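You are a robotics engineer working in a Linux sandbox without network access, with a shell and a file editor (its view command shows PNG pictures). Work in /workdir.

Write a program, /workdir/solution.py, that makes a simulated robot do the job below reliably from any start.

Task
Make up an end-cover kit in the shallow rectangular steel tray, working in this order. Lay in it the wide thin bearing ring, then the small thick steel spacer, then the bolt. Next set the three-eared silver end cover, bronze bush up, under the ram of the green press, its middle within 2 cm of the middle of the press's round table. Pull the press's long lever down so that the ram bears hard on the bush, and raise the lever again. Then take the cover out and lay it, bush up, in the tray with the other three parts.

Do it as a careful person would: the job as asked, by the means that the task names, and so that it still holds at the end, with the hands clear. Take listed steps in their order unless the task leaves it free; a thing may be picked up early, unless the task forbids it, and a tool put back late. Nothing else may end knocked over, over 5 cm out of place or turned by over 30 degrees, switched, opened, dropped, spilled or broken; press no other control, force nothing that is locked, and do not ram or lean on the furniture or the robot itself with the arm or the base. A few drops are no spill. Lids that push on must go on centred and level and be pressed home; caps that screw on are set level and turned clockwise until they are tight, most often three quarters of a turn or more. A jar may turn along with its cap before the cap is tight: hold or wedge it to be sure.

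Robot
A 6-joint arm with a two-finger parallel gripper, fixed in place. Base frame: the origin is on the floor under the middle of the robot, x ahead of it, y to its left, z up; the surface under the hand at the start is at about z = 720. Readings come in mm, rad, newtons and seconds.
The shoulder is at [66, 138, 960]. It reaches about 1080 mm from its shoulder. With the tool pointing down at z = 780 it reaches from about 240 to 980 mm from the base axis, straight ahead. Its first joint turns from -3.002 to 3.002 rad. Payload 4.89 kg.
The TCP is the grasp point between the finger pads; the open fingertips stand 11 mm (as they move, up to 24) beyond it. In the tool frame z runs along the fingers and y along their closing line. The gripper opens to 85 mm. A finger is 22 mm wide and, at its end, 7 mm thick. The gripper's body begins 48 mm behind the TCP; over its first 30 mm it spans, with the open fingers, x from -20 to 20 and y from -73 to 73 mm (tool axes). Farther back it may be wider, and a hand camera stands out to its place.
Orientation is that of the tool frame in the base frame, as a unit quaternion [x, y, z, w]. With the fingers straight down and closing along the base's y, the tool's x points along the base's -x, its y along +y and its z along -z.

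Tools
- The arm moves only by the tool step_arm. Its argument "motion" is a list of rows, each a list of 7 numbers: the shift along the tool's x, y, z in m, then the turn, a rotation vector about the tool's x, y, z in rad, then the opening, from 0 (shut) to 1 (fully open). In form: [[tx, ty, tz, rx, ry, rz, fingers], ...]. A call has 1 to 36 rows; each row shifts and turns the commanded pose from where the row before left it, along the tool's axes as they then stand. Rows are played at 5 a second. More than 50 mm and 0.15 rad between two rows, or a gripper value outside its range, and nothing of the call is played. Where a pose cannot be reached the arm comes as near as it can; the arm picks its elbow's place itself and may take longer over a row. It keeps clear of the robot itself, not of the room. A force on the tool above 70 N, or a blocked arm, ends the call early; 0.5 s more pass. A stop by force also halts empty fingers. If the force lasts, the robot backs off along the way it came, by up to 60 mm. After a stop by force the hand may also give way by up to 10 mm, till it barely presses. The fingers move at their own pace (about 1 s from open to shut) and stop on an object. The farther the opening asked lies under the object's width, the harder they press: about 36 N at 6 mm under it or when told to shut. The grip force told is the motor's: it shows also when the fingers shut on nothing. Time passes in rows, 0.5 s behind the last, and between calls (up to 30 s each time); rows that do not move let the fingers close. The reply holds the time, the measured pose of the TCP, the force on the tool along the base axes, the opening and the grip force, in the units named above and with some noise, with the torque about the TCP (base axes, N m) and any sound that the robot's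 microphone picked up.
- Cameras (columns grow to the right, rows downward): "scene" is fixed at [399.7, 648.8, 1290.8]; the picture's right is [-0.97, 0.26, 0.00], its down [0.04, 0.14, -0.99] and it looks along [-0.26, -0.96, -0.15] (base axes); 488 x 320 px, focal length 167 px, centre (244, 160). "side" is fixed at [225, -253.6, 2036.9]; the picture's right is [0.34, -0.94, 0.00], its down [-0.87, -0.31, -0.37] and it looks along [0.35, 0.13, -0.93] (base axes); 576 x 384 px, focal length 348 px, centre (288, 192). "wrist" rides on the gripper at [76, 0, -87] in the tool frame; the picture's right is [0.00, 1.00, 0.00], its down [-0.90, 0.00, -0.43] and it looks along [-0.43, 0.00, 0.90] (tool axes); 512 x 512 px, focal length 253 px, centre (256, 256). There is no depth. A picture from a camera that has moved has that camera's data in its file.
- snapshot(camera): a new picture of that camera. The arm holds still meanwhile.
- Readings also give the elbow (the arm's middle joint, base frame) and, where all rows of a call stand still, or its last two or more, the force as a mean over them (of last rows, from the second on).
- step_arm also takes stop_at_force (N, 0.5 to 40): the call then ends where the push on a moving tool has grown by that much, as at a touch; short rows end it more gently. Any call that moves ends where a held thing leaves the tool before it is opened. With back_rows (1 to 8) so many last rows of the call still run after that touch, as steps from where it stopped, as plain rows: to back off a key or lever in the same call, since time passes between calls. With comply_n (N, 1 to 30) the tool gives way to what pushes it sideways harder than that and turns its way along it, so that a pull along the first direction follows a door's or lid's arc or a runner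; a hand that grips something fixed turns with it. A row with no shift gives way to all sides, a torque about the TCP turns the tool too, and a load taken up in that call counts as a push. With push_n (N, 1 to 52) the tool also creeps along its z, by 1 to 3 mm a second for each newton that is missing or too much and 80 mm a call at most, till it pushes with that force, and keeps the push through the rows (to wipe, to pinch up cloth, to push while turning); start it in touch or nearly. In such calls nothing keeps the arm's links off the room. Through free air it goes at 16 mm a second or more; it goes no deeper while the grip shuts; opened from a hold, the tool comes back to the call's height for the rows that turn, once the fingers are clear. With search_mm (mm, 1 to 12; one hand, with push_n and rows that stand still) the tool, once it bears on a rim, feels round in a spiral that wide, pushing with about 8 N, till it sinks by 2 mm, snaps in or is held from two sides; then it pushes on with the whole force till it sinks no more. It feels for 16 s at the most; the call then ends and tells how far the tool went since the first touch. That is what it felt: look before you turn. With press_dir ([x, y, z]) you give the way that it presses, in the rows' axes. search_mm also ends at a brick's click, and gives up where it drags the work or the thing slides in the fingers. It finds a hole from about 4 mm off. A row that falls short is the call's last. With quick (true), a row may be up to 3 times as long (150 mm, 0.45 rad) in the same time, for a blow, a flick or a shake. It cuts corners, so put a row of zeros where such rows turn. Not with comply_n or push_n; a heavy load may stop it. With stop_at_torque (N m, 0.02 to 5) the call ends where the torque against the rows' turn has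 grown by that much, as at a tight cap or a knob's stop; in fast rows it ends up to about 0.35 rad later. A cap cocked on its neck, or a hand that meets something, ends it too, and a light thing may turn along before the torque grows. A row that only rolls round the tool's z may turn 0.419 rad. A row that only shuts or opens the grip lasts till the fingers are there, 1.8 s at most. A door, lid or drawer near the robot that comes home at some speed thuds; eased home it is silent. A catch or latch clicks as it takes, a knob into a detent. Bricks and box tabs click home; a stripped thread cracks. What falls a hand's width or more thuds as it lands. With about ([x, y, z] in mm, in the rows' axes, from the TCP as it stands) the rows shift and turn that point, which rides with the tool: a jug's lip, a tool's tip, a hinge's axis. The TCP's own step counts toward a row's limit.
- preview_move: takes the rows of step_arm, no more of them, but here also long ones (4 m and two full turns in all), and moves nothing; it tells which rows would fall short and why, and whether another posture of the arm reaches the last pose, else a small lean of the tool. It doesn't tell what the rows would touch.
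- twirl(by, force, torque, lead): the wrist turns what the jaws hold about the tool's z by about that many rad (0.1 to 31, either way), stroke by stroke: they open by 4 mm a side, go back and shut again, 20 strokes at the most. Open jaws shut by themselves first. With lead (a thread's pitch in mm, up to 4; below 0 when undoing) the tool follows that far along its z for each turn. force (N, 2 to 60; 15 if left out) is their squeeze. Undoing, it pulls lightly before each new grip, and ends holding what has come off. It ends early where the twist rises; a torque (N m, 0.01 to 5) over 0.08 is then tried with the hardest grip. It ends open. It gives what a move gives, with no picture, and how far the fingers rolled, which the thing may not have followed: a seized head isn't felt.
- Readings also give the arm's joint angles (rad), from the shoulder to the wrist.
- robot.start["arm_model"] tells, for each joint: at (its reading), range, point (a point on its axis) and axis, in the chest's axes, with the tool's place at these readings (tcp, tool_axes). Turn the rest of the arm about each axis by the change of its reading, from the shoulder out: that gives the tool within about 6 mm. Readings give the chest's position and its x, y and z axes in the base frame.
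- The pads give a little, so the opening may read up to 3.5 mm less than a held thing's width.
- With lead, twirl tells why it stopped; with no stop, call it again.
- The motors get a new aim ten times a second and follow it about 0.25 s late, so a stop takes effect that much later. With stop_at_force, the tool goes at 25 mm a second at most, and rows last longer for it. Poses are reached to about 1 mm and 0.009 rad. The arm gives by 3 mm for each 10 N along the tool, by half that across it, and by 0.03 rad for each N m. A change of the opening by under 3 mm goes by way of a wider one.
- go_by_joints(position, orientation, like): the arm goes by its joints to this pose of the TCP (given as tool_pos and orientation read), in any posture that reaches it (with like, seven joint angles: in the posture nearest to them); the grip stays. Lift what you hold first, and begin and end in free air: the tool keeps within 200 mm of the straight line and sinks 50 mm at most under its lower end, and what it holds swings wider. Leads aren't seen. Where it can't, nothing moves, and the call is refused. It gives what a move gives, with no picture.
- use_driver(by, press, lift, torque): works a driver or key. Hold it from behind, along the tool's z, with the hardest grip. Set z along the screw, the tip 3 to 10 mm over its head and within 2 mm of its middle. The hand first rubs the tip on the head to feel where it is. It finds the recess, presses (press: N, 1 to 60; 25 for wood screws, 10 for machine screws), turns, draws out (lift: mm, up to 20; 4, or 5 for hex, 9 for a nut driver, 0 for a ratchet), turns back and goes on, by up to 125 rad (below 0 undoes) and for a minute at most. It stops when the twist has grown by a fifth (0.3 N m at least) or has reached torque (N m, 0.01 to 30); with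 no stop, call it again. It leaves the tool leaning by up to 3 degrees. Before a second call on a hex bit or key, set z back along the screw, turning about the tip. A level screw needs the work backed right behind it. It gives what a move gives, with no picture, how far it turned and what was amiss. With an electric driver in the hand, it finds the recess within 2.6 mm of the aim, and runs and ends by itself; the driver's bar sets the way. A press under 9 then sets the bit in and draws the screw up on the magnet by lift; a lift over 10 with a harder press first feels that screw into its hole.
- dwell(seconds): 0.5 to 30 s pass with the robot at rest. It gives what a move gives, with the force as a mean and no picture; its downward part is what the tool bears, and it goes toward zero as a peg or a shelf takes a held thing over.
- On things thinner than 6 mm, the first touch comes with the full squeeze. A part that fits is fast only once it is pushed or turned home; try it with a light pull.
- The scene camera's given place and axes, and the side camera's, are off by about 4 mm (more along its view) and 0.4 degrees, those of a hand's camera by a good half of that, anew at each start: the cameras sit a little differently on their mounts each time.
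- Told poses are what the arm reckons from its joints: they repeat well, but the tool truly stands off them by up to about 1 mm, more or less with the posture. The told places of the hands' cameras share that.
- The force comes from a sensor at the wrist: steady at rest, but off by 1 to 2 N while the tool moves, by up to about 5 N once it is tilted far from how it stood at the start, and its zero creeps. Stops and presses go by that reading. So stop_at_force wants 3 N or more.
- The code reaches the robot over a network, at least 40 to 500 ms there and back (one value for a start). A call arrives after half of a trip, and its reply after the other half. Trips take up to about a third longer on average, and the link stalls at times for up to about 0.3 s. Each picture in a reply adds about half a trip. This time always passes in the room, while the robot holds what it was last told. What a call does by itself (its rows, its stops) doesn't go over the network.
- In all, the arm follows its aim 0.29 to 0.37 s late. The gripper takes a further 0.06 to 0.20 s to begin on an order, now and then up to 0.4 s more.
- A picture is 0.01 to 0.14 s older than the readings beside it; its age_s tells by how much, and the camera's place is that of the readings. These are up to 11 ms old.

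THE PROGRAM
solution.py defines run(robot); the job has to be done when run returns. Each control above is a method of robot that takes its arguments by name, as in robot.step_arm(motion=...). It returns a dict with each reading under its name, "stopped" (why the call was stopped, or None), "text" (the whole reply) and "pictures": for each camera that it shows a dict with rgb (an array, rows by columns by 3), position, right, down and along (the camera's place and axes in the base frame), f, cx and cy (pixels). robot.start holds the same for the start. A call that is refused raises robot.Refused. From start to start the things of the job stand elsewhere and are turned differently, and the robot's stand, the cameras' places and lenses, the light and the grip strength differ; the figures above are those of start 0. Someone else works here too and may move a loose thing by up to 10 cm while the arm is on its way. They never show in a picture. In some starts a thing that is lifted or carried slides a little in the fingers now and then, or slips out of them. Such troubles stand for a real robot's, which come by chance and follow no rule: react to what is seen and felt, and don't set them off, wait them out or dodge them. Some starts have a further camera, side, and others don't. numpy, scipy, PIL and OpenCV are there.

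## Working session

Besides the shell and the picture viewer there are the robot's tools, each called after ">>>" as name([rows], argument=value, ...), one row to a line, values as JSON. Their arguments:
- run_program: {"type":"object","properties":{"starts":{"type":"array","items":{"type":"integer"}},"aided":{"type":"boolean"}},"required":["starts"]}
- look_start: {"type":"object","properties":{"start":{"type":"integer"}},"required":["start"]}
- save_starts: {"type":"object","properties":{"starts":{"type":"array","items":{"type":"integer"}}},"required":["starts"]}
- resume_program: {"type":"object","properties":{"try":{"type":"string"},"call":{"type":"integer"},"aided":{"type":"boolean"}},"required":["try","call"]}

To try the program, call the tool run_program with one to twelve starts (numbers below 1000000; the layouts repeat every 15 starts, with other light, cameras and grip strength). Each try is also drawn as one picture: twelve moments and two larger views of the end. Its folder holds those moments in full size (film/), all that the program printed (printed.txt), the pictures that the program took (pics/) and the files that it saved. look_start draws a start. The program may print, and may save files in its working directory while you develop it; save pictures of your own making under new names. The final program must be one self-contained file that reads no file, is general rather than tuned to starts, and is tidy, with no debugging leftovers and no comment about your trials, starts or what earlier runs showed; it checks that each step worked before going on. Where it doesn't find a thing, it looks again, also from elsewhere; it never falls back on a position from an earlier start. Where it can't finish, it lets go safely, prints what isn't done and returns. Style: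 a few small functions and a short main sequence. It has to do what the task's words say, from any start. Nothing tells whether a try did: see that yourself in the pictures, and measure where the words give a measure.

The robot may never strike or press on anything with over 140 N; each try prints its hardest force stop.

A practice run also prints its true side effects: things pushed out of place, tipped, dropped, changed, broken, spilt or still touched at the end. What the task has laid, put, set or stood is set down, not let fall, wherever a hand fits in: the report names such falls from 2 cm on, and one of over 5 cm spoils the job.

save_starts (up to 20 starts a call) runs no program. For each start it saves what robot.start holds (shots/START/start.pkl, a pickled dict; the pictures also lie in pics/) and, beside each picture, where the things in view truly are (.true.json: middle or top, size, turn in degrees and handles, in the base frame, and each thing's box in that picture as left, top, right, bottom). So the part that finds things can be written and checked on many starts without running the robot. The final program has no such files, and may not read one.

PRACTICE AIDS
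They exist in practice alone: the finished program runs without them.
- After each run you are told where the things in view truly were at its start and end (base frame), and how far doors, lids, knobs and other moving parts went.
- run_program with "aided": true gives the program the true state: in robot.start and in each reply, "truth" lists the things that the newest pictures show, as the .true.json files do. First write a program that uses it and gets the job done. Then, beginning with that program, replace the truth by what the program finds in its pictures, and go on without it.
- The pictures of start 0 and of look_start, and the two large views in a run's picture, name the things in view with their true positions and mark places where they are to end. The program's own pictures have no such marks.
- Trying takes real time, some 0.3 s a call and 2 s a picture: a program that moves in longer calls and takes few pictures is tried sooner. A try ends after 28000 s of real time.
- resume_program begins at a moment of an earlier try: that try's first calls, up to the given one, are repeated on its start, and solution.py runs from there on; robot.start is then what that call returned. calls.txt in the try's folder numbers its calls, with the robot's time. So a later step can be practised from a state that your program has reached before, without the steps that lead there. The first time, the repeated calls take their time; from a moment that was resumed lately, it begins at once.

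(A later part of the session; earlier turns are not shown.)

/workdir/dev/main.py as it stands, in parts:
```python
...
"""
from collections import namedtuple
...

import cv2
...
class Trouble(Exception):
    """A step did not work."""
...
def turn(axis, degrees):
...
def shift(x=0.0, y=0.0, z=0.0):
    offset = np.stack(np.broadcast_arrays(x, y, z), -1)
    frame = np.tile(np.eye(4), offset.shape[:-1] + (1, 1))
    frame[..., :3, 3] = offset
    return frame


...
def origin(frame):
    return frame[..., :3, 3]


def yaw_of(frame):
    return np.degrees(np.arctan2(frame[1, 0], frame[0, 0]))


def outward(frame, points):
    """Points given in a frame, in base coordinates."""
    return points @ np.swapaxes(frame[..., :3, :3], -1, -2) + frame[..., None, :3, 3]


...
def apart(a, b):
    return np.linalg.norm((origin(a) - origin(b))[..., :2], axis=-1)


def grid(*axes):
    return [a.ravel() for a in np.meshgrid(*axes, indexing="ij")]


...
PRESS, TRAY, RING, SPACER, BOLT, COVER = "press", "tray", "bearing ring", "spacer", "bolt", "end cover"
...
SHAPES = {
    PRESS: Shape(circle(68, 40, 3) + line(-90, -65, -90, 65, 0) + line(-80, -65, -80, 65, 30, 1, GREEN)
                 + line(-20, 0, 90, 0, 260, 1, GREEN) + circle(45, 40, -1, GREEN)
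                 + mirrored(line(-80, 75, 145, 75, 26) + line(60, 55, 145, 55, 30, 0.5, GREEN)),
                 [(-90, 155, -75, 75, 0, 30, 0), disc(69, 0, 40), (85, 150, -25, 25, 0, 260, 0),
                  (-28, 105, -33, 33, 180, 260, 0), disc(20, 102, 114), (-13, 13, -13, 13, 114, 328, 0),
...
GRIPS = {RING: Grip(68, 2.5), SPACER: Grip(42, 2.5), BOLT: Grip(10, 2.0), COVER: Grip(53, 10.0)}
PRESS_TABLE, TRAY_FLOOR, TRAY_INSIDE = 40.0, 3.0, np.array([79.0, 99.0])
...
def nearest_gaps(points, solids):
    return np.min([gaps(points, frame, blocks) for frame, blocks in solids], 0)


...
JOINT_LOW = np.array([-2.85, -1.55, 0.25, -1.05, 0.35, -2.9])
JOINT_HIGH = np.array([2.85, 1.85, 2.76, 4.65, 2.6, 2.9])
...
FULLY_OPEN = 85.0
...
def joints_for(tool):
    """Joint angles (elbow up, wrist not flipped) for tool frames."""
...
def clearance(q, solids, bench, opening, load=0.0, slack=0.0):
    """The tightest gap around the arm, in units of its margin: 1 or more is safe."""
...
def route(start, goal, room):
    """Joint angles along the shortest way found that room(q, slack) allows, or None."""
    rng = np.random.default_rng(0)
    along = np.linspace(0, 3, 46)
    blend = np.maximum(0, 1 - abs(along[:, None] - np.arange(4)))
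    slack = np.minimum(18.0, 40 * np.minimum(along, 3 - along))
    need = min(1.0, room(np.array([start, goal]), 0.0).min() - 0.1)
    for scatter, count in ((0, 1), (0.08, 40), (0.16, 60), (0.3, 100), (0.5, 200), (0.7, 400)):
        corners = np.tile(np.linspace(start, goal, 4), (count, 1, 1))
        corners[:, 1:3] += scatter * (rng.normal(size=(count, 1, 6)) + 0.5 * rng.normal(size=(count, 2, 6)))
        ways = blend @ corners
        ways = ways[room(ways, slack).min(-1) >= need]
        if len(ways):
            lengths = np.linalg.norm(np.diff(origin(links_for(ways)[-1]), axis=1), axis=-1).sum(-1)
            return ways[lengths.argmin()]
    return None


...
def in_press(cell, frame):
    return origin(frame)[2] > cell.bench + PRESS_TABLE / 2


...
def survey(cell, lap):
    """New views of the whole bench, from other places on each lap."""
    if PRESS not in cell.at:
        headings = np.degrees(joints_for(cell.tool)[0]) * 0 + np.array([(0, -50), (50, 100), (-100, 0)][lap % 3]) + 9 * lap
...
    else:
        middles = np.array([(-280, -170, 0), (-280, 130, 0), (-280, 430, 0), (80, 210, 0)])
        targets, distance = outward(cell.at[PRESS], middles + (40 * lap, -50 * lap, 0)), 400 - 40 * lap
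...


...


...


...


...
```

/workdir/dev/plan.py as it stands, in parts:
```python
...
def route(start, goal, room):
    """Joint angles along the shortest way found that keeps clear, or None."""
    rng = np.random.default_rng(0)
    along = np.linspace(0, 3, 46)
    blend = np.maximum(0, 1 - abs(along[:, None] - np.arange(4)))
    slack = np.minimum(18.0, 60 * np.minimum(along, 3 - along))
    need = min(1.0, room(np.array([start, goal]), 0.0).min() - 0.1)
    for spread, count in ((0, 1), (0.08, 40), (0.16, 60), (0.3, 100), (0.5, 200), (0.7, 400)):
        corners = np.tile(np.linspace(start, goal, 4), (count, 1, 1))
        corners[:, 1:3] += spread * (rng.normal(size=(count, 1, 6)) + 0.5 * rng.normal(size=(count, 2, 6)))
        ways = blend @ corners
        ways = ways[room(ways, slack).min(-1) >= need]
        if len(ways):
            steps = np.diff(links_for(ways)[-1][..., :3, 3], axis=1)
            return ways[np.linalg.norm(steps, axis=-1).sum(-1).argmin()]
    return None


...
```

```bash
        targets, distance = outward(turn("z", headings), np.array([(650.0, 0, cell.bench)]))[:, 0], 800
    else:
        spread = np.array([(-280, -170, 0), (-280, 130, 0), (-280, 430, 0), (80, 210, 0)])
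        targets, distance = outward(cell.at[PRESS], spread + (40 * lap, -50 * lap, 0)), 400 - 40 * lap
    return [cell.look_at(target, distance, cell.overview[-1:] * bool(lap)) for target in targets]


def guesses(cell, name):
    """Places worth a close look: where the thing was last, then what ever new surveys suggest."""
    if name in cell.at:
        yield cell.at[name]
    for lap in range(4):
        if lap or name in cell.at:
            cell.overview = survey(cell, lap)
        middle = (0, 0, cell.bench) if name == PRESS else outward(cell.at[PRESS], np.array([(-60.0, 100, 0)]))[0]
        tried = []
        for _ in range(3):
            frame, fit = spot(cell, name, cell.overview, middle, 1200 if name == PRESS else 560, tried)
            if fit < SHAPES[name].sure / 2:
                break
            tried.append(frame)
            yield frame


def locate(cell, name):
    """Finds a thing and makes sure of it from close by."""
    distance = 170 + 1.5 * SHAPES[name].radius
    for guess in guesses(cell, name):
        views = []
        for _ in range(2):
            views.append(cell.look_at(origin(guess) + (0, 0, 15), distance, views))
            frame, fit = spot(cell, name, views[-1:], origin(guess), 120)
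            if fit >= SHAPES[name].sure:
                cell.at[name] = frame
                return frame
    raise Trouble(f"the {name} was not found")


def calibrate(cell):
    """Works out how the camera really sits, and the bench's height, from four views of the cover."""
    for _ in range(3):
        middle = origin(locate(cell, COVER))
        views, lhs, rhs = [], [], []
        for _ in range(4):
            view = cell.look_at(middle + (0, 0, FLUSH), 210, views)
            views.append(view)
            seen = origin(spot(cell, COVER, [view], middle, 15)[0]) + (0, 0, FLUSH)
            ray = (seen - origin(view.frame)) / np.linalg.norm(seen - origin(view.frame))
            across = np.eye(3) - np.outer(ray, ray)
            lhs.append(across @ np.hstack([np.eye(3), -view.frame[:3, :2]]))
            rhs.append(across @ (seen - middle - (0, 0, FLUSH)))
        lhs, rhs = np.vstack(lhs), np.concatenate(rhs)
        fix = np.linalg.solve(lhs.T @ lhs + np.diag([0, 0, 0.5, 0.03, 0.03]), lhs.T @ rhs)
        if abs(lhs @ fix - rhs).max() < 2.5:
            cell.camera_error = cell.camera_error + (fix[3], fix[4], 0)
            return


def take_stock(cell):
    locate(cell, PRESS)
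    cell.overview = survey(cell, 0)
    calibrate(cell)
    for name in (RING, SPACER, BOLT, PRESS, TRAY):
        locate(cell, name)


# ------------------------------------------------------------------ planning a transfer
TILTS = np.arange(-40, 51, 10)
HEADINGS = np.arange(0, 360, 15)


def grip_on(name, tilt):
    """The tool's frame in the part's, with the lowest corner of the pads just clear."""
    width, lowest = GRIPS[name]
    lean = np.radians(tilt)
    height = lowest + 11 * abs(np.sin(lean)) + 10 * np.cos(lean)
    return shift(z=height) @ pointing(0.0, tilt) @ shift(z=10 - finger_tip(width))


def way_in(cell, frame):
    """The shifts, from outside to none, by which the hand comes to a part at this frame."""
    if in_press(cell, frame):
        return shift(*(np.array([(-130, 0, 40), (-70, 0, 8), (-30, 0, 8), (0, 0, 8), (0, 0, 0)]) @ cell.at[PRESS][:3, :3].T).T)
    return shift(z=np.array([90, 45, 12, 0]))


def rate(cell, name, frames, opening):
    """How good it is to hold the part at each of the frames with each tilt: under 1 is unsafe."""
    tools = frames[:, None] @ grip_on(name, TILTS)
    q = joints_for(way_in(cell, frames[0])[:, None, None] @ tools)
    room = np.where(((q > JOINT_LOW) & (q < JOINT_HIGH)).all((0, -1)), 3.0, -9.0)
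    for posture in q[::-1]:
        good = room >= 1
        room[good] = np.minimum(room[good], clearance(posture[good], cell.solids(name), cell.bench, opening))
    awkward = 0.01 * abs(TILTS) + 0.3 * abs(q[-1, ..., 4] - np.pi / 2) + 0.08 * abs(q[-1, ..., 5])
    return np.where(room < 1, 0, room + 1.5 - awkward)


def free_places(cell, name, frame, xs, ys, margin):
    """Frames for the part on a grid in the given frame, in all headings, where it would touch nothing."""
    x, y, heading = grid(xs, ys, HEADINGS)
    places = frame @ shift(x, y) @ turn("z", heading)
    x0, x1, _, y1, _, _, rounding = SHAPES[name].blocks[0]
    spine = outward(places, np.array([(x0, 0, 5), (0, 0, 5), (x1, 0, 5)]))
    return places[nearest_gaps(spine, cell.solids(name)).min(-1) > rounding + y1 + margin]


def tray_places(cell, name):
    """Places in the tray and their ratings; the small parts leave a good place for the cover."""
    floor = cell.at[TRAY] @ shift(z=TRAY_FLOOR)
    steps = (np.linspace(-1, 1, 5) * (half - min(SHAPES[name].radius + 8, 99)) for half in TRAY_INSIDE)
    places = free_places(cell, name, floor, *steps, 5)
    if not len(places):
        raise Trouble(f"there is no room for the {name} in the tray")
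    ratings = rate(cell, name, places, GRIPS[name].width + 12)
    if name != COVER:
        kept, kept_ratings = tray_places(cell, COVER)
        leaves = apart(places[:, None], kept) > SHAPES[name].radius + SHAPES[COVER].radius + 10
        ratings = np.minimum(ratings, (leaves * kept_ratings.max(-1)).max(-1)[:, None] + 0.1 * ratings)
    return places, ratings


def press_places(cell, name):
    places = cell.at[PRESS] @ shift(-3, 0, PRESS_TABLE) @ turn("z", np.arange(-40, 41, 10))
    return places, rate(cell, name, places, GRIPS[name].width + 20)


def bench_places(cell, name):
    places = free_places(cell, name, cell.at[PRESS], (-370, -290, -210), (-80, 20, 120, 220), 45)
    return places, rate(cell, name, places, GRIPS[name].width + 22)


def plan_transfer(cell, name, destination):
    """The part's frame to take it by, the tilt, and where to set it: a free place on the bench
    if no one grip serves both where it lies and where it is to go."""
    picks = cell.at[name] @ turn("z", (0, 180) if SHAPES[name].period else HEADINGS)
    if in_press(cell, cell.at[name]):
        picks = shift(*origin(cell.at[name])) @ turn("z", yaw_of(cell.at[PRESS]) + np.arange(-40, 41, 10))
    taking = rate(cell, name, picks, min(GRIPS[name].width + 22, FULLY_OPEN))
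    places, setting = destination(cell, name)
    both = np.minimum(taking.max(0), setting) + 0.1 * setting
    if np.minimum(taking.max(0), setting).max() < 2:
        onward, destination = setting.max(0), bench_places
        places, setting = destination(cell, name)
        same_place = apart(places[:, None], places) < 1
        later = (same_place * np.minimum(setting, onward).max(-1)).max(-1)
        both = np.minimum(np.minimum(taking.max(0), setting), later[:, None]) + 0.1 * setting
    place, tilt = np.unravel_index(both.argmax(), both.shape)
    if both.max() < 1:
        raise Trouble(f"there is no safe way to move the {name}")
    return picks[taking[:, tilt].argmax()], TILTS[tilt], places[place]


# ------------------------------------------------------------------ taking and setting down
def check_hold(cell, name):
    if not -7 < cell.width - GRIPS[name].width < 3:
        raise Trouble(f"the {name} is not in the fingers")


def pick_up(cell, name, frame, tilt):
    way, tool = way_in(cell, frame), frame @ grip_on(name, tilt)
    cell.fingers(GRIPS[name].width + 22)
    cell.travel(way[0] @ tool)
    if not in_press(cell, frame):
        cell.move([way[1] @ tool], 20)
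        seen, fit = spot(cell, name, [cell.snapshot()], origin(frame), 30)
        if fit < SHAPES[name].sure / 2 or apart(seen, frame) > 8:
            raise Trouble(f"the {name} is no longer where it was")
    cell.move(way[1:-1] @ tool, 5, stop_at_force=7)
    cell.move([tool], 2.5, stop_at_force=6)
    cell.fingers(0)
    check_hold(cell, name)
    cell.held = name
    cell.move(way[-2:0:-1] @ tool, 10)
    cell.move([way[0] @ tool], 20)
    check_hold(cell, name)


def set_down(cell, name, frame, tilt):
    way, tool = way_in(cell, frame), frame @ grip_on(name, tilt)
    cell.travel(way[0] @ tool)
    check_hold(cell, name)
    if in_tray(cell, origin(frame)):
        seen, fit = spot(cell, TRAY, [cell.snapshot()], origin(cell.at[TRAY]), 110)
    cell.move(way[1:-1] @ tool, 5, stop_at_force=7)
    cell.play([shift(z=-4) @ tool], 1.5, stop_at_force=4)
    check_hold(cell, name)
    cell.at[name], cell.held = frame, None
    cell.fingers(GRIPS[name].width + (20 if in_press(cell, frame) else 12))
    cell.move(way[-2:0:-1] @ tool, 8)
    cell.move([way[0] @ tool], 20)


def recover(cell):
    cell.held = None
    cell.fingers(cell.width + 15)
    cell.move([shift(z=50) @ cell.tool], 10)


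def bring(cell, name, destination, arrived):
    """Moves a part until it is seen where it is to be."""
    for _ in range(8):
        if arrived(cell, locate(cell, name)):
            return
        try:
            frame, tilt, place = plan_transfer(cell, name, destination)
            pick_up(cell, name, frame, tilt)
            set_down(cell, name, place, tilt)
        except Trouble as trouble:
            print(f"Trying again: {trouble}.")
            recover(cell)
    raise Trouble(f"the {name} would not stay where it belongs")


def lay_in_tray(cell, name):
    bring(cell, name, tray_places, lambda cell, frame: in_tray(cell, origin(frame), 10))


def set_under_ram(cell):
    bring(cell, COVER, press_places, lambda cell, frame: in_press(cell, frame) and apart(frame, cell.at[PRESS]) < 10)


# ------------------------------------------------------------------ the lever
def round_handle(cell, angle, heading, tilt, flip):
    """Tool frames with the handle between the fingers, which come from the side."""
    lever = cell.lever(angle)
    z = (cell.at[PRESS] @ pointing(heading, tilt))[..., :3, 2]
    y = np.cross(z, lever[..., :3, 2]) * np.asarray(flip)[..., None]
    y /= np.linalg.norm(y, axis=-1, keepdims=True)
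    tool = np.tile(np.eye(4), y.shape[:-1] + (1, 1))
    tool[..., :3, :] = np.stack(np.broadcast_arrays(np.cross(y, z), y, z, origin(lever @ shift(z=HANDLE_RADIUS))), -1)
    return tool


def plan_stroke(cell):
    """The hand's frame as a function of the lever's angle, clear over the whole stroke."""
    heading, tilt, flip = grid(np.arange(-80, -34, 5), np.arange(40, 101, 10), (-1, 1))
    solids = cell.solids()[:-1]
    room = [clearance(joints_for(round_handle(cell, angle, heading, tilt, flip)),
                      solids + [(cell.lever(angle), LEVER_BLOCKS[:1])], cell.bench, 40) for angle in range(-2, 120, 10)]
    room.append(cell.room(joints_for(round_handle(cell, 0, heading, tilt, flip) @ shift(z=-80))))
    room = np.min(room, 0)
    k = np.argmax(np.minimum(room, 3) - 0.02 * abs(heading + 60) - 0.01 * abs(tilt - 70) - 9 * (room < 1))
    if room[k] < 1:
        raise Trouble("the lever is out of reach")
    return lambda angle: round_handle(cell, angle, heading[k], tilt[k], flip[k])


def work_lever(cell):
    hand_at = plan_stroke(cell)
    cell.fingers(70)
    cell.travel(hand_at(0) @ shift(z=-80))
    cell.move([hand_at(0)], 5, stop_at_force=8)
    if abs(cell.fingers(HANDLE_WIDTH - 8) - HANDLE_WIDTH) > 6:
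        raise Trouble("the handle is not between the fingers")
    cell.fingers(HANDLE_WIDTH + 10)
    angle, push = 72.0, 0.0
    cell.play(hand_at(np.linspace(0, angle, 25)[1:]), 20)
    while push < 46 and angle < 121:
        angle += min(3.0, (54 - push) / 13)
        cell.play([hand_at(angle)], 5)
        push = cell.lever(angle)[:3, 0] @ cell.reading["force"]
    cell.play(hand_at(np.linspace(angle, 4, 36)[1:]), 20)
    cell.play(hand_at(np.arange(3, -5, -0.5)), 5, stop_at_force=6)
    cell.play([hand_at(0)], 5)
    cell.fingers(70)
    cell.move([hand_at(0) @ shift(z=-80)], 20)
    cell.shapes[COVER] = SHAPES[COVER]._replace(marks=cover_marks(FLUSH))


def run(robot):
    cell = Cell(robot)
    steps = [("find the things", take_stock),
             *[(f"lay the {name} in the tray", lambda cell, name=name: lay_in_tray(cell, name)) for name in (RING, SPACER, BOLT)],
             ("set the cover under the ram", set_under_ram),
             ("press the bush and raise the lever", work_lever),
             ("lay the cover in the tray", lambda cell: lay_in_tray(cell, COVER))]
    for done, (_, step) in enumerate(steps):
        try:
            step(cell)
        except Trouble as trouble:
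            print(f"Stopped: {trouble}. Not done: {'; '.join(what for what, _ in steps[done:])}.")
            return
    print("The kit is made up.")
E
cat > dev/wrap.py <<'E'


# ---- development wrapper
import pickle, time
np.set_printoptions(suppress=True, precision=1, linewidth=200)
NAMES={PRESS:'arbor press table',TRAY:'steel drip tray',RING:'bearing outer ring',SPACER:'steel spacer',BOLT:'bolt',COVER:'bearing end cover'}
LOG=[]; CALLS=[]; KNOWN={}; PICS=[]
def say(*a): LOG.append(' '.join(str(x) for x in a))
def note_truth(r):
    for t in r.get('truth',[]) or []:
        for k,n in NAMES.items():
            if t['name']==n and (('top' in t)==(k==PRESS)): KNOWN[k]=t
def true_frame(name):
    t=KNOWN.get(name)
    if t is None: return None
    if name==PRESS: return shift(t['top'][0],t['top'][1],720)@turn('z',t['yaw']+90)
    return shift(t['centre'][0],t['centre'][1],t['foot_top_z'][0])@turn('z',t['yaw']+(90 if name==TRAY and TRAY_TURN else 0))
TRAY_TURN=False
_view_of=Cell.view_of
def view_of(self,reply):
    note_truth(reply); v=_view_of(self,reply); v.index=len(PICS)
    p=reply['pictures']['wrist']
    PICS.append(dict(pic={k:(np.asarray(x) if not np.isscalar(x) else x) for k,x in p.items() if k!='rgb'},tool=self.measured(),width=self.width,load=self.load,err=self.camera_error.copy(),truth=dict(KNOWN),t=self.reading['t']))
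    return v
Cell.view_of=view_of
_spot=spot
def spot(cell,name,views,near,radius,shun=()):
    T=true_frame(name); t0=time.time()
    if MODE=='truth':
        if T is None: frame,fit=shift(*near),0
        else: frame,fit=T,float(np.abs(origin(T)-near)[:2].max()<radius and not shun)
        if name==TRAY and name in cell.at and frame[:2,0]@cell.at[name][:2,0]<0: frame=frame@turn('z',180)
    else:
        frame,fit=_spot(cell,name,views,near,radius,shun)
    CALLS.append(dict(name=name,views=[v.index for v in views],near=np.array(near),radius=radius,truth=T,frame=frame,fit=fit,at={k:v.copy() for k,v in cell.at.items()},flush=cell.shapes[COVER] is not SHAPES[COVER],shun=list(shun),held=cell.held))
    e='' if T is None else f"err {origin(frame)-origin(T)} {(yaw_of(frame)-yaw_of(T)+90)%180-90 if SHAPES[name].period else 0:.1f} tilt {KNOWN[name].get('tilt')}"
    say(f"SPOT {name} v={[v.index for v in views]} r={radius} fit={fit:.2f} at {origin(frame)} {yaw_of(frame):.0f} {e} ({time.time()-t0:.1f}s)")
    return frame,fit
_play=Cell.play
def play(self,frames,step=45.0,**guard):
    ok=_play(self,frames,step,**guard); r=self.reading; note_truth(r)
    extra=[l for l in r['text'].split('\n') if l.split(':')[0] not in('','t','tool_pos','orientation','force','torque','gripper_width','grasp_force','joint angles','elbow','chest position','chest axes',"joints allow a turn about the tool's z of",'mean force')]
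    say(f"  t={r['t']} p={r['tool_pos']} e={r['tool_pos']-origin(frames[-1])} F={r['force']} w={r['gripper_width']} g={r['grasp_force']}",*extra)
    return ok
Cell.play=play
def traced(f):
    def g(cell,*a,**k):
        say('>',f.__name__,*[x for x in a if isinstance(x,(str,int,float,np.integer))])
        try: out=f(cell,*a,**k)
        except Trouble as e: say('! ',f.__name__,e); raise
        if f.__name__=='plan_transfer': say('PLAN',a[0],'tilt',out[1],'from',origin(out[0]),round(yaw_of(out[0])),'to',origin(out[2]),round(yaw_of(out[2])))
        if f.__name__=='calibrate': say('CAL',cell.camera_error,cell.bench)
        return out
    return g
for _n in TRACE: globals()[_n]=traced(globals()[_n])
_run=run
def run(robot):
    try: _run(robot)
    finally:
        if not getattr(robot,'fake',0):
            open('log.txt','w').write('\n'.join(LOG)); pickle.dump((PICS,CALLS),open('rec.pkl','wb'))
E
cat > dev/build.sh <<'E'
#!/bin/bash
cd /workdir
{ cat dev/main.py; echo "MODE='$1'"; echo "TRACE='plan_transfer pick_up set_down recover locate survey calibrate work_lever'.split()"; cat dev/wrap.py; } > solution.py
E
chmod +x dev/build.sh
cat > dev/fake.py <<'E'
import pickle, json, numpy as np, glob, copy
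from scipy.spatial.transform import Rotation as Rot
W={'bearing outer ring':66,'steel spacer':40,'bolt':8,'bearing end cover':50}
class Fake:
    fake=1
    class Refused(Exception): pass
    def __init__(s,n,things=None):
        s.start=pickle.load(open(f'shots/{n}/start.pkl','rb')); th={}
        for f in glob.glob(f'shots/{n}/pics/*.true.json'):
            for t in json.load(open(f))['things']: th[t['name']+('T' if 'top' in t else '')]=t
        s.th=things or th; s.p=np.array(s.start['tool_pos']); s.R=Rot.from_quat(s.start['orientation']); s.t=0; s.held=None; s.w=85; s.n=0
        s.start['truth']=copy.deepcopy(list(s.th.values()))
    def step_arm(s,motion,**k):
        assert len(motion)<=36; s.n+=1
        for r in motion:
            assert np.linalg.norm(r[:3])<=.05 and np.linalg.norm(r[3:6])<=.15
            s.p=s.p+s.R.apply(r[:3])*1000; s.R=s.R*Rot.from_rotvec(r[3:6]); s.t+=.2
        w=r[6]*85
        if s.held:
            n,off,yaw0,R0=s.held; t=s.th[n]; c=s.p+s.R.apply(off); h=t['size'][2]
            z=760 if c[2]-h/2>750 else 720
            t['centre']=[c[0],c[1],z+h/2]; t['foot_top_z']=[z,z+h]; t['yaw']=yaw0+(s.R*R0.inv()).as_euler('zyx',degrees=True)[0]
            if w>W[n]: s.held=None
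            else: w=W[n]
        else:
            for n in W:
                if w<W[n] and np.linalg.norm(s.th[n]['centre']-s.p)<30:
                    s.held=(n,s.R.inv().apply(s.th[n]['centre']-s.p),s.th[n]['yaw'],s.R); w=W[n]
            if s.p[2]>1150 and w<22: w=22
        return dict(s.start,tool_pos=s.p.round(1).tolist(),orientation=s.R.as_quat(),gripper_width=w,t=round(s.t,1),text='',truth=copy.deepcopy(list(s.th.values())))
    def snapshot(s,camera):
        M=s.R.as_matrix(); p=dict(s.start['pictures']['wrist'],position=s.p+M@[76,0,-87],right=M@[0,1,0],down=M@[-.9025,0,-.4305],along=M@[-.4305,0,.9025])
        return dict(pictures={'wrist':p},truth=copy.deepcopy(list(s.th.values())))
E
cat > dev/t2.py <<'E'
import sys,time; sys.path.insert(0,'dev'); sys.path.insert(0,'.')
import solution as S, fake
for n in map(int,sys.argv[1:]):
    S.LOG.clear(); S.KNOWN.clear(); S.PICS.clear(); t=time.time(); f=fake.Fake(n); print('==',n)
    S.run(f); print('  ',' | '.join(l[5:].split(' from')[0] for l in S.LOG if l.startswith('PLAN')),'calls',f.n,'pics',len(S.PICS),'t',round(f.t),round(time.time()-t))
E
dev/build.sh truth; python3 dev/t2.py $(seq 0 14) 2>&1 | cut -c1-220 | uniq
```

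```text
== 0
Trying again: there is no safe way to move the bolt.
Stopped: the bolt would not stay where it belongs. Not done: lay the bolt in the tray; set the cover under the ram; press the bush and raise the lever; lay the cover in the tray.
   bearing ring tilt 10 | spacer tilt 20 calls 71 pics 32 t 110 4
== 1
Trying again: there is no safe way to move the spacer.
Stopped: the spacer would not stay where it belongs. Not done: lay the spacer in the tray; lay the bolt in the tray; set the cover under the ram; press the bush and raise the lever; lay the cover in the tray.
   bearing ring tilt 10 calls 55 pics 28 t 77 3
== 2
Trying again: there is no safe way to move the spacer.
Stopped: the spacer would not stay where it belongs. Not done: lay the spacer in the tray; lay the bolt in the tray; set the cover under the ram; press the bush and raise the lever; lay the cover in the tray.
   bearing ring tilt 0 calls 56 pics 28 t 86 3
== 3
Trying again: there is no safe way to move the bolt.
Stopped: the bolt would not stay where it belongs. Not done: lay the bolt in the tray; set the cover under the ram; press the bush and raise the lever; lay the cover in the tray.
   bearing ring tilt 10 | spacer tilt 10 calls 71 pics 32 t 102 3
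== 4
Trying again: there is no safe way to move the bolt.
Stopped: the bolt would not stay where it belongs. Not done: lay the bolt in the tray; set the cover under the ram; press the bush and raise the lever; lay the cover in the tray.
   bearing ring tilt 0 | spacer tilt 20 calls 72 pics 32 t 113 4
== 5
Trying again: there is no safe way to move the bolt.
Stopped: the bolt would not stay where it belongs. Not done: lay the bolt in the tray; set the cover under the ram; press the bush and raise the lever; lay the cover in the tray.
   bearing ring tilt 0 | spacer tilt 20 calls 71 pics 32 t 104 4
== 6
Trying again: there is no safe way to move the bolt.
Stopped: the bolt would not stay where it belongs. Not done: lay the bolt in the tray; set the cover under the ram; press the bush and raise the lever; lay the cover in the tray.
   bearing ring tilt 0 | spacer tilt 20 calls 72 pics 32 t 106 4
== 7
Trying again: there is no safe way to move the bolt.
Stopped: the bolt would not stay where it belongs. Not done: lay the bolt in the tray; set the cover under the ram; press the bush and raise the lever; lay the cover in the tray.
   bearing ring tilt 0 | spacer tilt 10 calls 72 pics 32 t 111 4
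== 8
Trying again: there is no safe way to move the bolt.
Stopped: the bolt would not stay where it belongs. Not done: lay the bolt in the tray; set the cover under the ram; press the bush and raise the lever; lay the cover in the tray.
   bearing ring tilt 0 | spacer tilt 10 calls 72 pics 32 t 106 3
== 9
Trying again: there is no safe way to move the bolt.
Stopped: the bolt would not stay where it belongs. Not done: lay the bolt in the tray; set the cover under the ram; press the bush and raise the lever; lay the cover in the tray.
   bearing ring tilt 20 | spacer tilt -30 calls 71 pics 32 t 98 3
== 10
Trying again: there is no safe way to move the bolt.
Stopped: the bolt would not stay where it belongs. Not done: lay the bolt in the tray; set the cover under the ram; press the bush and raise the lever; lay the cover in the tray.
   bearing ring tilt 0 | spacer tilt 10 calls 72 pics 32 t 103 4
== 11
Trying again: there is no safe way to move the bolt.
Stopped: the bolt would not stay where it belongs. Not done: lay the bolt in the tray; set the cover under the ram; press the bush and raise the lever; lay the cover in the tray.
   bearing ring tilt 0 | spacer tilt 0 calls 71 pics 32 t 95 4
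== 12
Trying again: there is no safe way to move the bolt.
Stopped: the bolt would not stay where it belongs. Not done: lay the bolt in the tray; set the cover under the ram; press the bush and raise the lever; lay the cover in the tray.
   bearing ring tilt 10 | spacer tilt 0 calls 71 pics 32 t 101 4
== 13
Trying again: there is no safe way to move the bolt.
Stopped: the bolt would not stay where it belongs. Not done: lay the bolt in the tray; set the cover under the ram; press the bush and raise the lever; lay the cover in the tray.
   bearing ring tilt 0 | spacer tilt 20 calls 72 pics 32 t 109 4
== 14
Trying again: there is no safe way to move the bolt.
Stopped: the bolt would not stay where it belongs. Not done: lay the bolt in the tray; set the cover under the ram; press the bush and raise the lever; lay the cover in the tray.
   bearing ring tilt 0 | spacer tilt 20 calls 72 pics 32 t 107 4
```

```bash
cd /workdir; python3 - <<'E'
s=open('dev/main.py').read()
a=s.index('def rate(cell'); b=s.index('# ------------------------------------------------------------------ taking and setting down')
new='''def rate(cell, name, frames, opening):
    """How good it is to hold the part at frames[place, heading] with each tilt; 0 where it is unsafe."""
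    solids = cell.solids(name)
    x0, x1, _, half, _, _, rounding = SHAPES[name].blocks[0]
    spine = outward(frames, np.array([(x0, 0, 5), (0, 0, 5), (x1, 0, 5)]))
    fits = nearest_gaps(spine + (0, 0, 0), solids).min(-1) > rounding + half + 5
    if in_press(cell, frames[0, 0]) or apart(frames[0, 0], cell.at[name]) < 0.1:
        fits[:] = True
    tools = frames[:, :, None] @ grip_on(name, TILTS)
    q = joints_for(way_in(cell, frames[0, 0])[:, None, None, None] @ tools)
    room = 3.0 * (fits[..., None] & ((q > JOINT_LOW) & (q < JOINT_HIGH)).all((0, -1)))
    for posture in q[::-1]:
        good = room >= 1
        room[good] = np.minimum(room[good], clearance(posture[good], solids, cell.bench, opening))
    awkward = 0.01 * abs(TILTS) + 0.3 * abs(q[-1, ..., 4] - np.pi / 2) + 0.08 * abs(q[-1, ..., 5])
    return np.where(room < 1, 0, room + 1.5 - awkward)


def spread(frame, xs, ys, headings=HEADINGS):
    """Frames [place, heading] on a grid in the given frame."""
    return frame @ shift(*grid(xs, ys))[:, None] @ turn("z", headings)


def tray_places(cell, name):
    """Places in the tray, rated also by the room that they leave for the parts to come."""
    parts = list(GRIPS)[list(GRIPS).index(name):]
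    places, ratings = [], []
    for part in parts:
        x, y = TRAY_INSIDE - SHAPES[part].radius - 7
        places.append(spread(cell.at[TRAY] @ shift(z=TRAY_FLOOR), np.linspace(-x, x, 6), np.linspace(-y, y, 7)))
        ratings.append(rate(cell, part, places[-1], GRIPS[part].width + 12))
    index = np.ix_(*[range(len(p)) for p in places])
    packing = reduce(np.minimum, [r.max((1, 2))[i] for r, i in zip(ratings, index)])
    for a, b in combinations(range(len(parts)), 2):
        gap = apart(places[a][index[a], 0], places[b][index[b], 0]) - SHAPES[parts[a]].radius - SHAPES[parts[b]].radius
        packing = np.minimum(packing, gap / 5)
    packing = np.maximum(packing.reshape(len(places[0]), -1).max(-1), 1)
    return places[0], np.minimum(ratings[0], 0.9 * packing[:, None, None] + 0.1 * ratings[0] + 1)


def press_places(cell, name):
    places = spread(cell.at[PRESS] @ shift(z=PRESS_TABLE), [-3], [0], PRESS_HEADINGS)
    return places, rate(cell, name, places, GRIPS[name].width + 20)


def bench_places(cell, name):
    places = spread(cell.at[PRESS], (-370, -290, -210), (-80, 20, 120, 220))
    places = places[nearest_gaps(origin(places[:, 0]), cell.solids(name)) > SHAPES[name].radius + 40]
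    return places, rate(cell, name, places, GRIPS[name].width + 22)


def plan_transfer(cell, name, destination):
    """The part's frame to take it by, the tilt, and where to set it: on a free place of the bench
    if no one grip serves both where it lies and where it is to go."""
    frame = cell.at[name]
    picks = spread(frame, [0], [0], (0, 180) if SHAPES[name].period else HEADINGS)
    if in_press(cell, frame):
        picks = spread(shift(*origin(frame)), [0], [0], yaw_of(cell.at[PRESS]) + PRESS_HEADINGS)
    taking = rate(cell, name, picks, min(GRIPS[name].width + 22, FULLY_OPEN))[0]
    places, setting = destination(cell, name)
    both = np.minimum(taking.max(0), setting)
    if both.max() < max(1, min(taking.max(), setting.max(), 3.5) - 1):
        onward = setting.max((0, 1))
        places, setting = bench_places(cell, name)
        later = np.minimum(setting, onward).max((1, 2), keepdims=True)
        both = np.minimum(np.minimum(taking.max(0), setting), later)
    if both.max() < 1:
        raise Trouble(f"there is no safe way to move the {name}")
    place, heading, tilt = np.unravel_index((both + 0.1 * setting).argmax(), both.shape)
    return picks[0, taking[:, tilt].argmax()], TILTS[tilt], places[place, heading]


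'''
s=s[:a]+new+s[b:]
s=s.replace("from collections import namedtuple\n","from collections import namedtuple\nfrom functools import reduce\nfrom itertools import combinations\n")
s=s.replace("HEADINGS = np.arange(0, 360, 15)\n","HEADINGS, PRESS_HEADINGS = np.arange(0, 360, 15), np.arange(-40, 41, 10)\n")
s=s.replace("spread = np.array([(-280, -170, 0)","middles = np.array([(-280, -170, 0)").replace("outward(cell.at[PRESS], spread + (40","outward(cell.at[PRESS], middles + (40")
s=s.replace("    for spread, count in","    for scatter, count in").replace("+= spread * (rng","+= scatter * (rng")
open('dev/main.py','w').write(s)
E
dev/build.sh truth; python3 dev/t2.py $(seq 0 14) 2>&1 | cut -c1-220 | uniq
```

```text
== 0
Trying again: there is no safe way to move the end cover.
Stopped: the end cover would not stay where it belongs. Not done: lay the cover in the tray.
   bearing ring tilt 0 | spacer tilt 0 | bolt tilt 20 | end cover tilt 50 calls 133 pics 39 t 210 5
== 1
Trying again: there is no safe way to move the end cover.
Stopped: the end cover would not stay where it belongs. Not done: lay the cover in the tray.
   bearing ring tilt 0 | spacer tilt 10 | bolt tilt 20 | end cover tilt 50 calls 131 pics 39 t 196 4
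== 2
Trying again: there is no safe way to move the end cover.
Stopped: the end cover would not stay where it belongs. Not done: lay the cover in the tray.
   bearing ring tilt 0 | spacer tilt 0 | bolt tilt 20 | end cover tilt 50 calls 133 pics 39 t 202 5
== 3
Trying again: there is no safe way to move the end cover.
Stopped: the end cover would not stay where it belongs. Not done: lay the cover in the tray.
   bearing ring tilt 10 | spacer tilt 10 | bolt tilt 30 | end cover tilt 50 calls 132 pics 39 t 198 4
== 4
Trying again: there is no safe way to move the end cover.
Stopped: the end cover would not stay where it belongs. Not done: lay the cover in the tray.
   bearing ring tilt 0 | spacer tilt 0 | bolt tilt 10 | end cover tilt 50 calls 132 pics 39 t 202 5
== 5
Trying again: there is no safe way to move the end cover.
Stopped: the end cover would not stay where it belongs. Not done: lay the cover in the tray.
   bearing ring tilt 0 | spacer tilt 0 | bolt tilt 10 | end cover tilt 50 calls 131 pics 39 t 197 5
== 6
Trying again: there is no safe way to move the end cover.
Stopped: the end cover would not stay where it belongs. Not done: lay the cover in the tray.
   bearing ring tilt 0 | spacer tilt 0 | bolt tilt 10 | end cover tilt 50 calls 133 pics 39 t 196 5
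== 7
Trying again: there is no safe way to move the end cover.
Stopped: the end cover would not stay where it belongs. Not done: lay the cover in the tray.
   bearing ring tilt 0 | spacer tilt 0 | bolt tilt 10 | end cover tilt 50 calls 132 pics 39 t 198 5
== 8
Trying again: there is no safe way to move the end cover.
Stopped: the end cover would not stay where it belongs. Not done: lay the cover in the tray.
   bearing ring tilt 0 | spacer tilt 20 | bolt tilt 20 | end cover tilt 50 calls 132 pics 39 t 206 4
== 9
Trying again: there is no safe way to move the end cover.
Stopped: the end cover would not stay where it belongs. Not done: lay the cover in the tray.
   bearing ring tilt 10 | spacer tilt 20 | bolt tilt 20 | end cover tilt 50 calls 131 pics 39 t 198 4
== 10
Trying again: there is no safe way to move the end cover.
Stopped: the end cover would not stay where it belongs. Not done: lay the cover in the tray.
   bearing ring tilt 0 | spacer tilt 0 | bolt tilt 0 | end cover tilt 50 calls 132 pics 39 t 194 5
== 11
The kit is made up.
   bearing ring tilt 0 | spacer tilt 0 | bolt tilt 0 | end cover tilt 50 | end cover tilt 50 calls 123 pics 34 t 202 4
== 12
Trying again: there is no safe way to move the end cover.
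Stopped: the end cover would not stay where it belongs. Not done: lay the cover in the tray.
   bearing ring tilt 0 | spacer tilt 10 | bolt tilt 10 | end cover tilt 50 calls 131 pics 39 t 198 4
== 13
Trying again: there is no safe way to move the end cover.
Stopped: the end cover would not stay where it belongs. Not done: lay the cover in the tray.
   bearing ring tilt 0 | spacer tilt 0 | bolt tilt 20 | end cover tilt 50 calls 132 pics 39 t 201 4
== 14
Trying again: there is no safe way to move the end cover.
Stopped: the end cover would not stay where it belongs. Not done: lay the cover in the tray.
   bearing ring tilt 0 | spacer tilt 0 | bolt tilt 0 | end cover tilt 50 calls 131 pics 39 t 194 5
```

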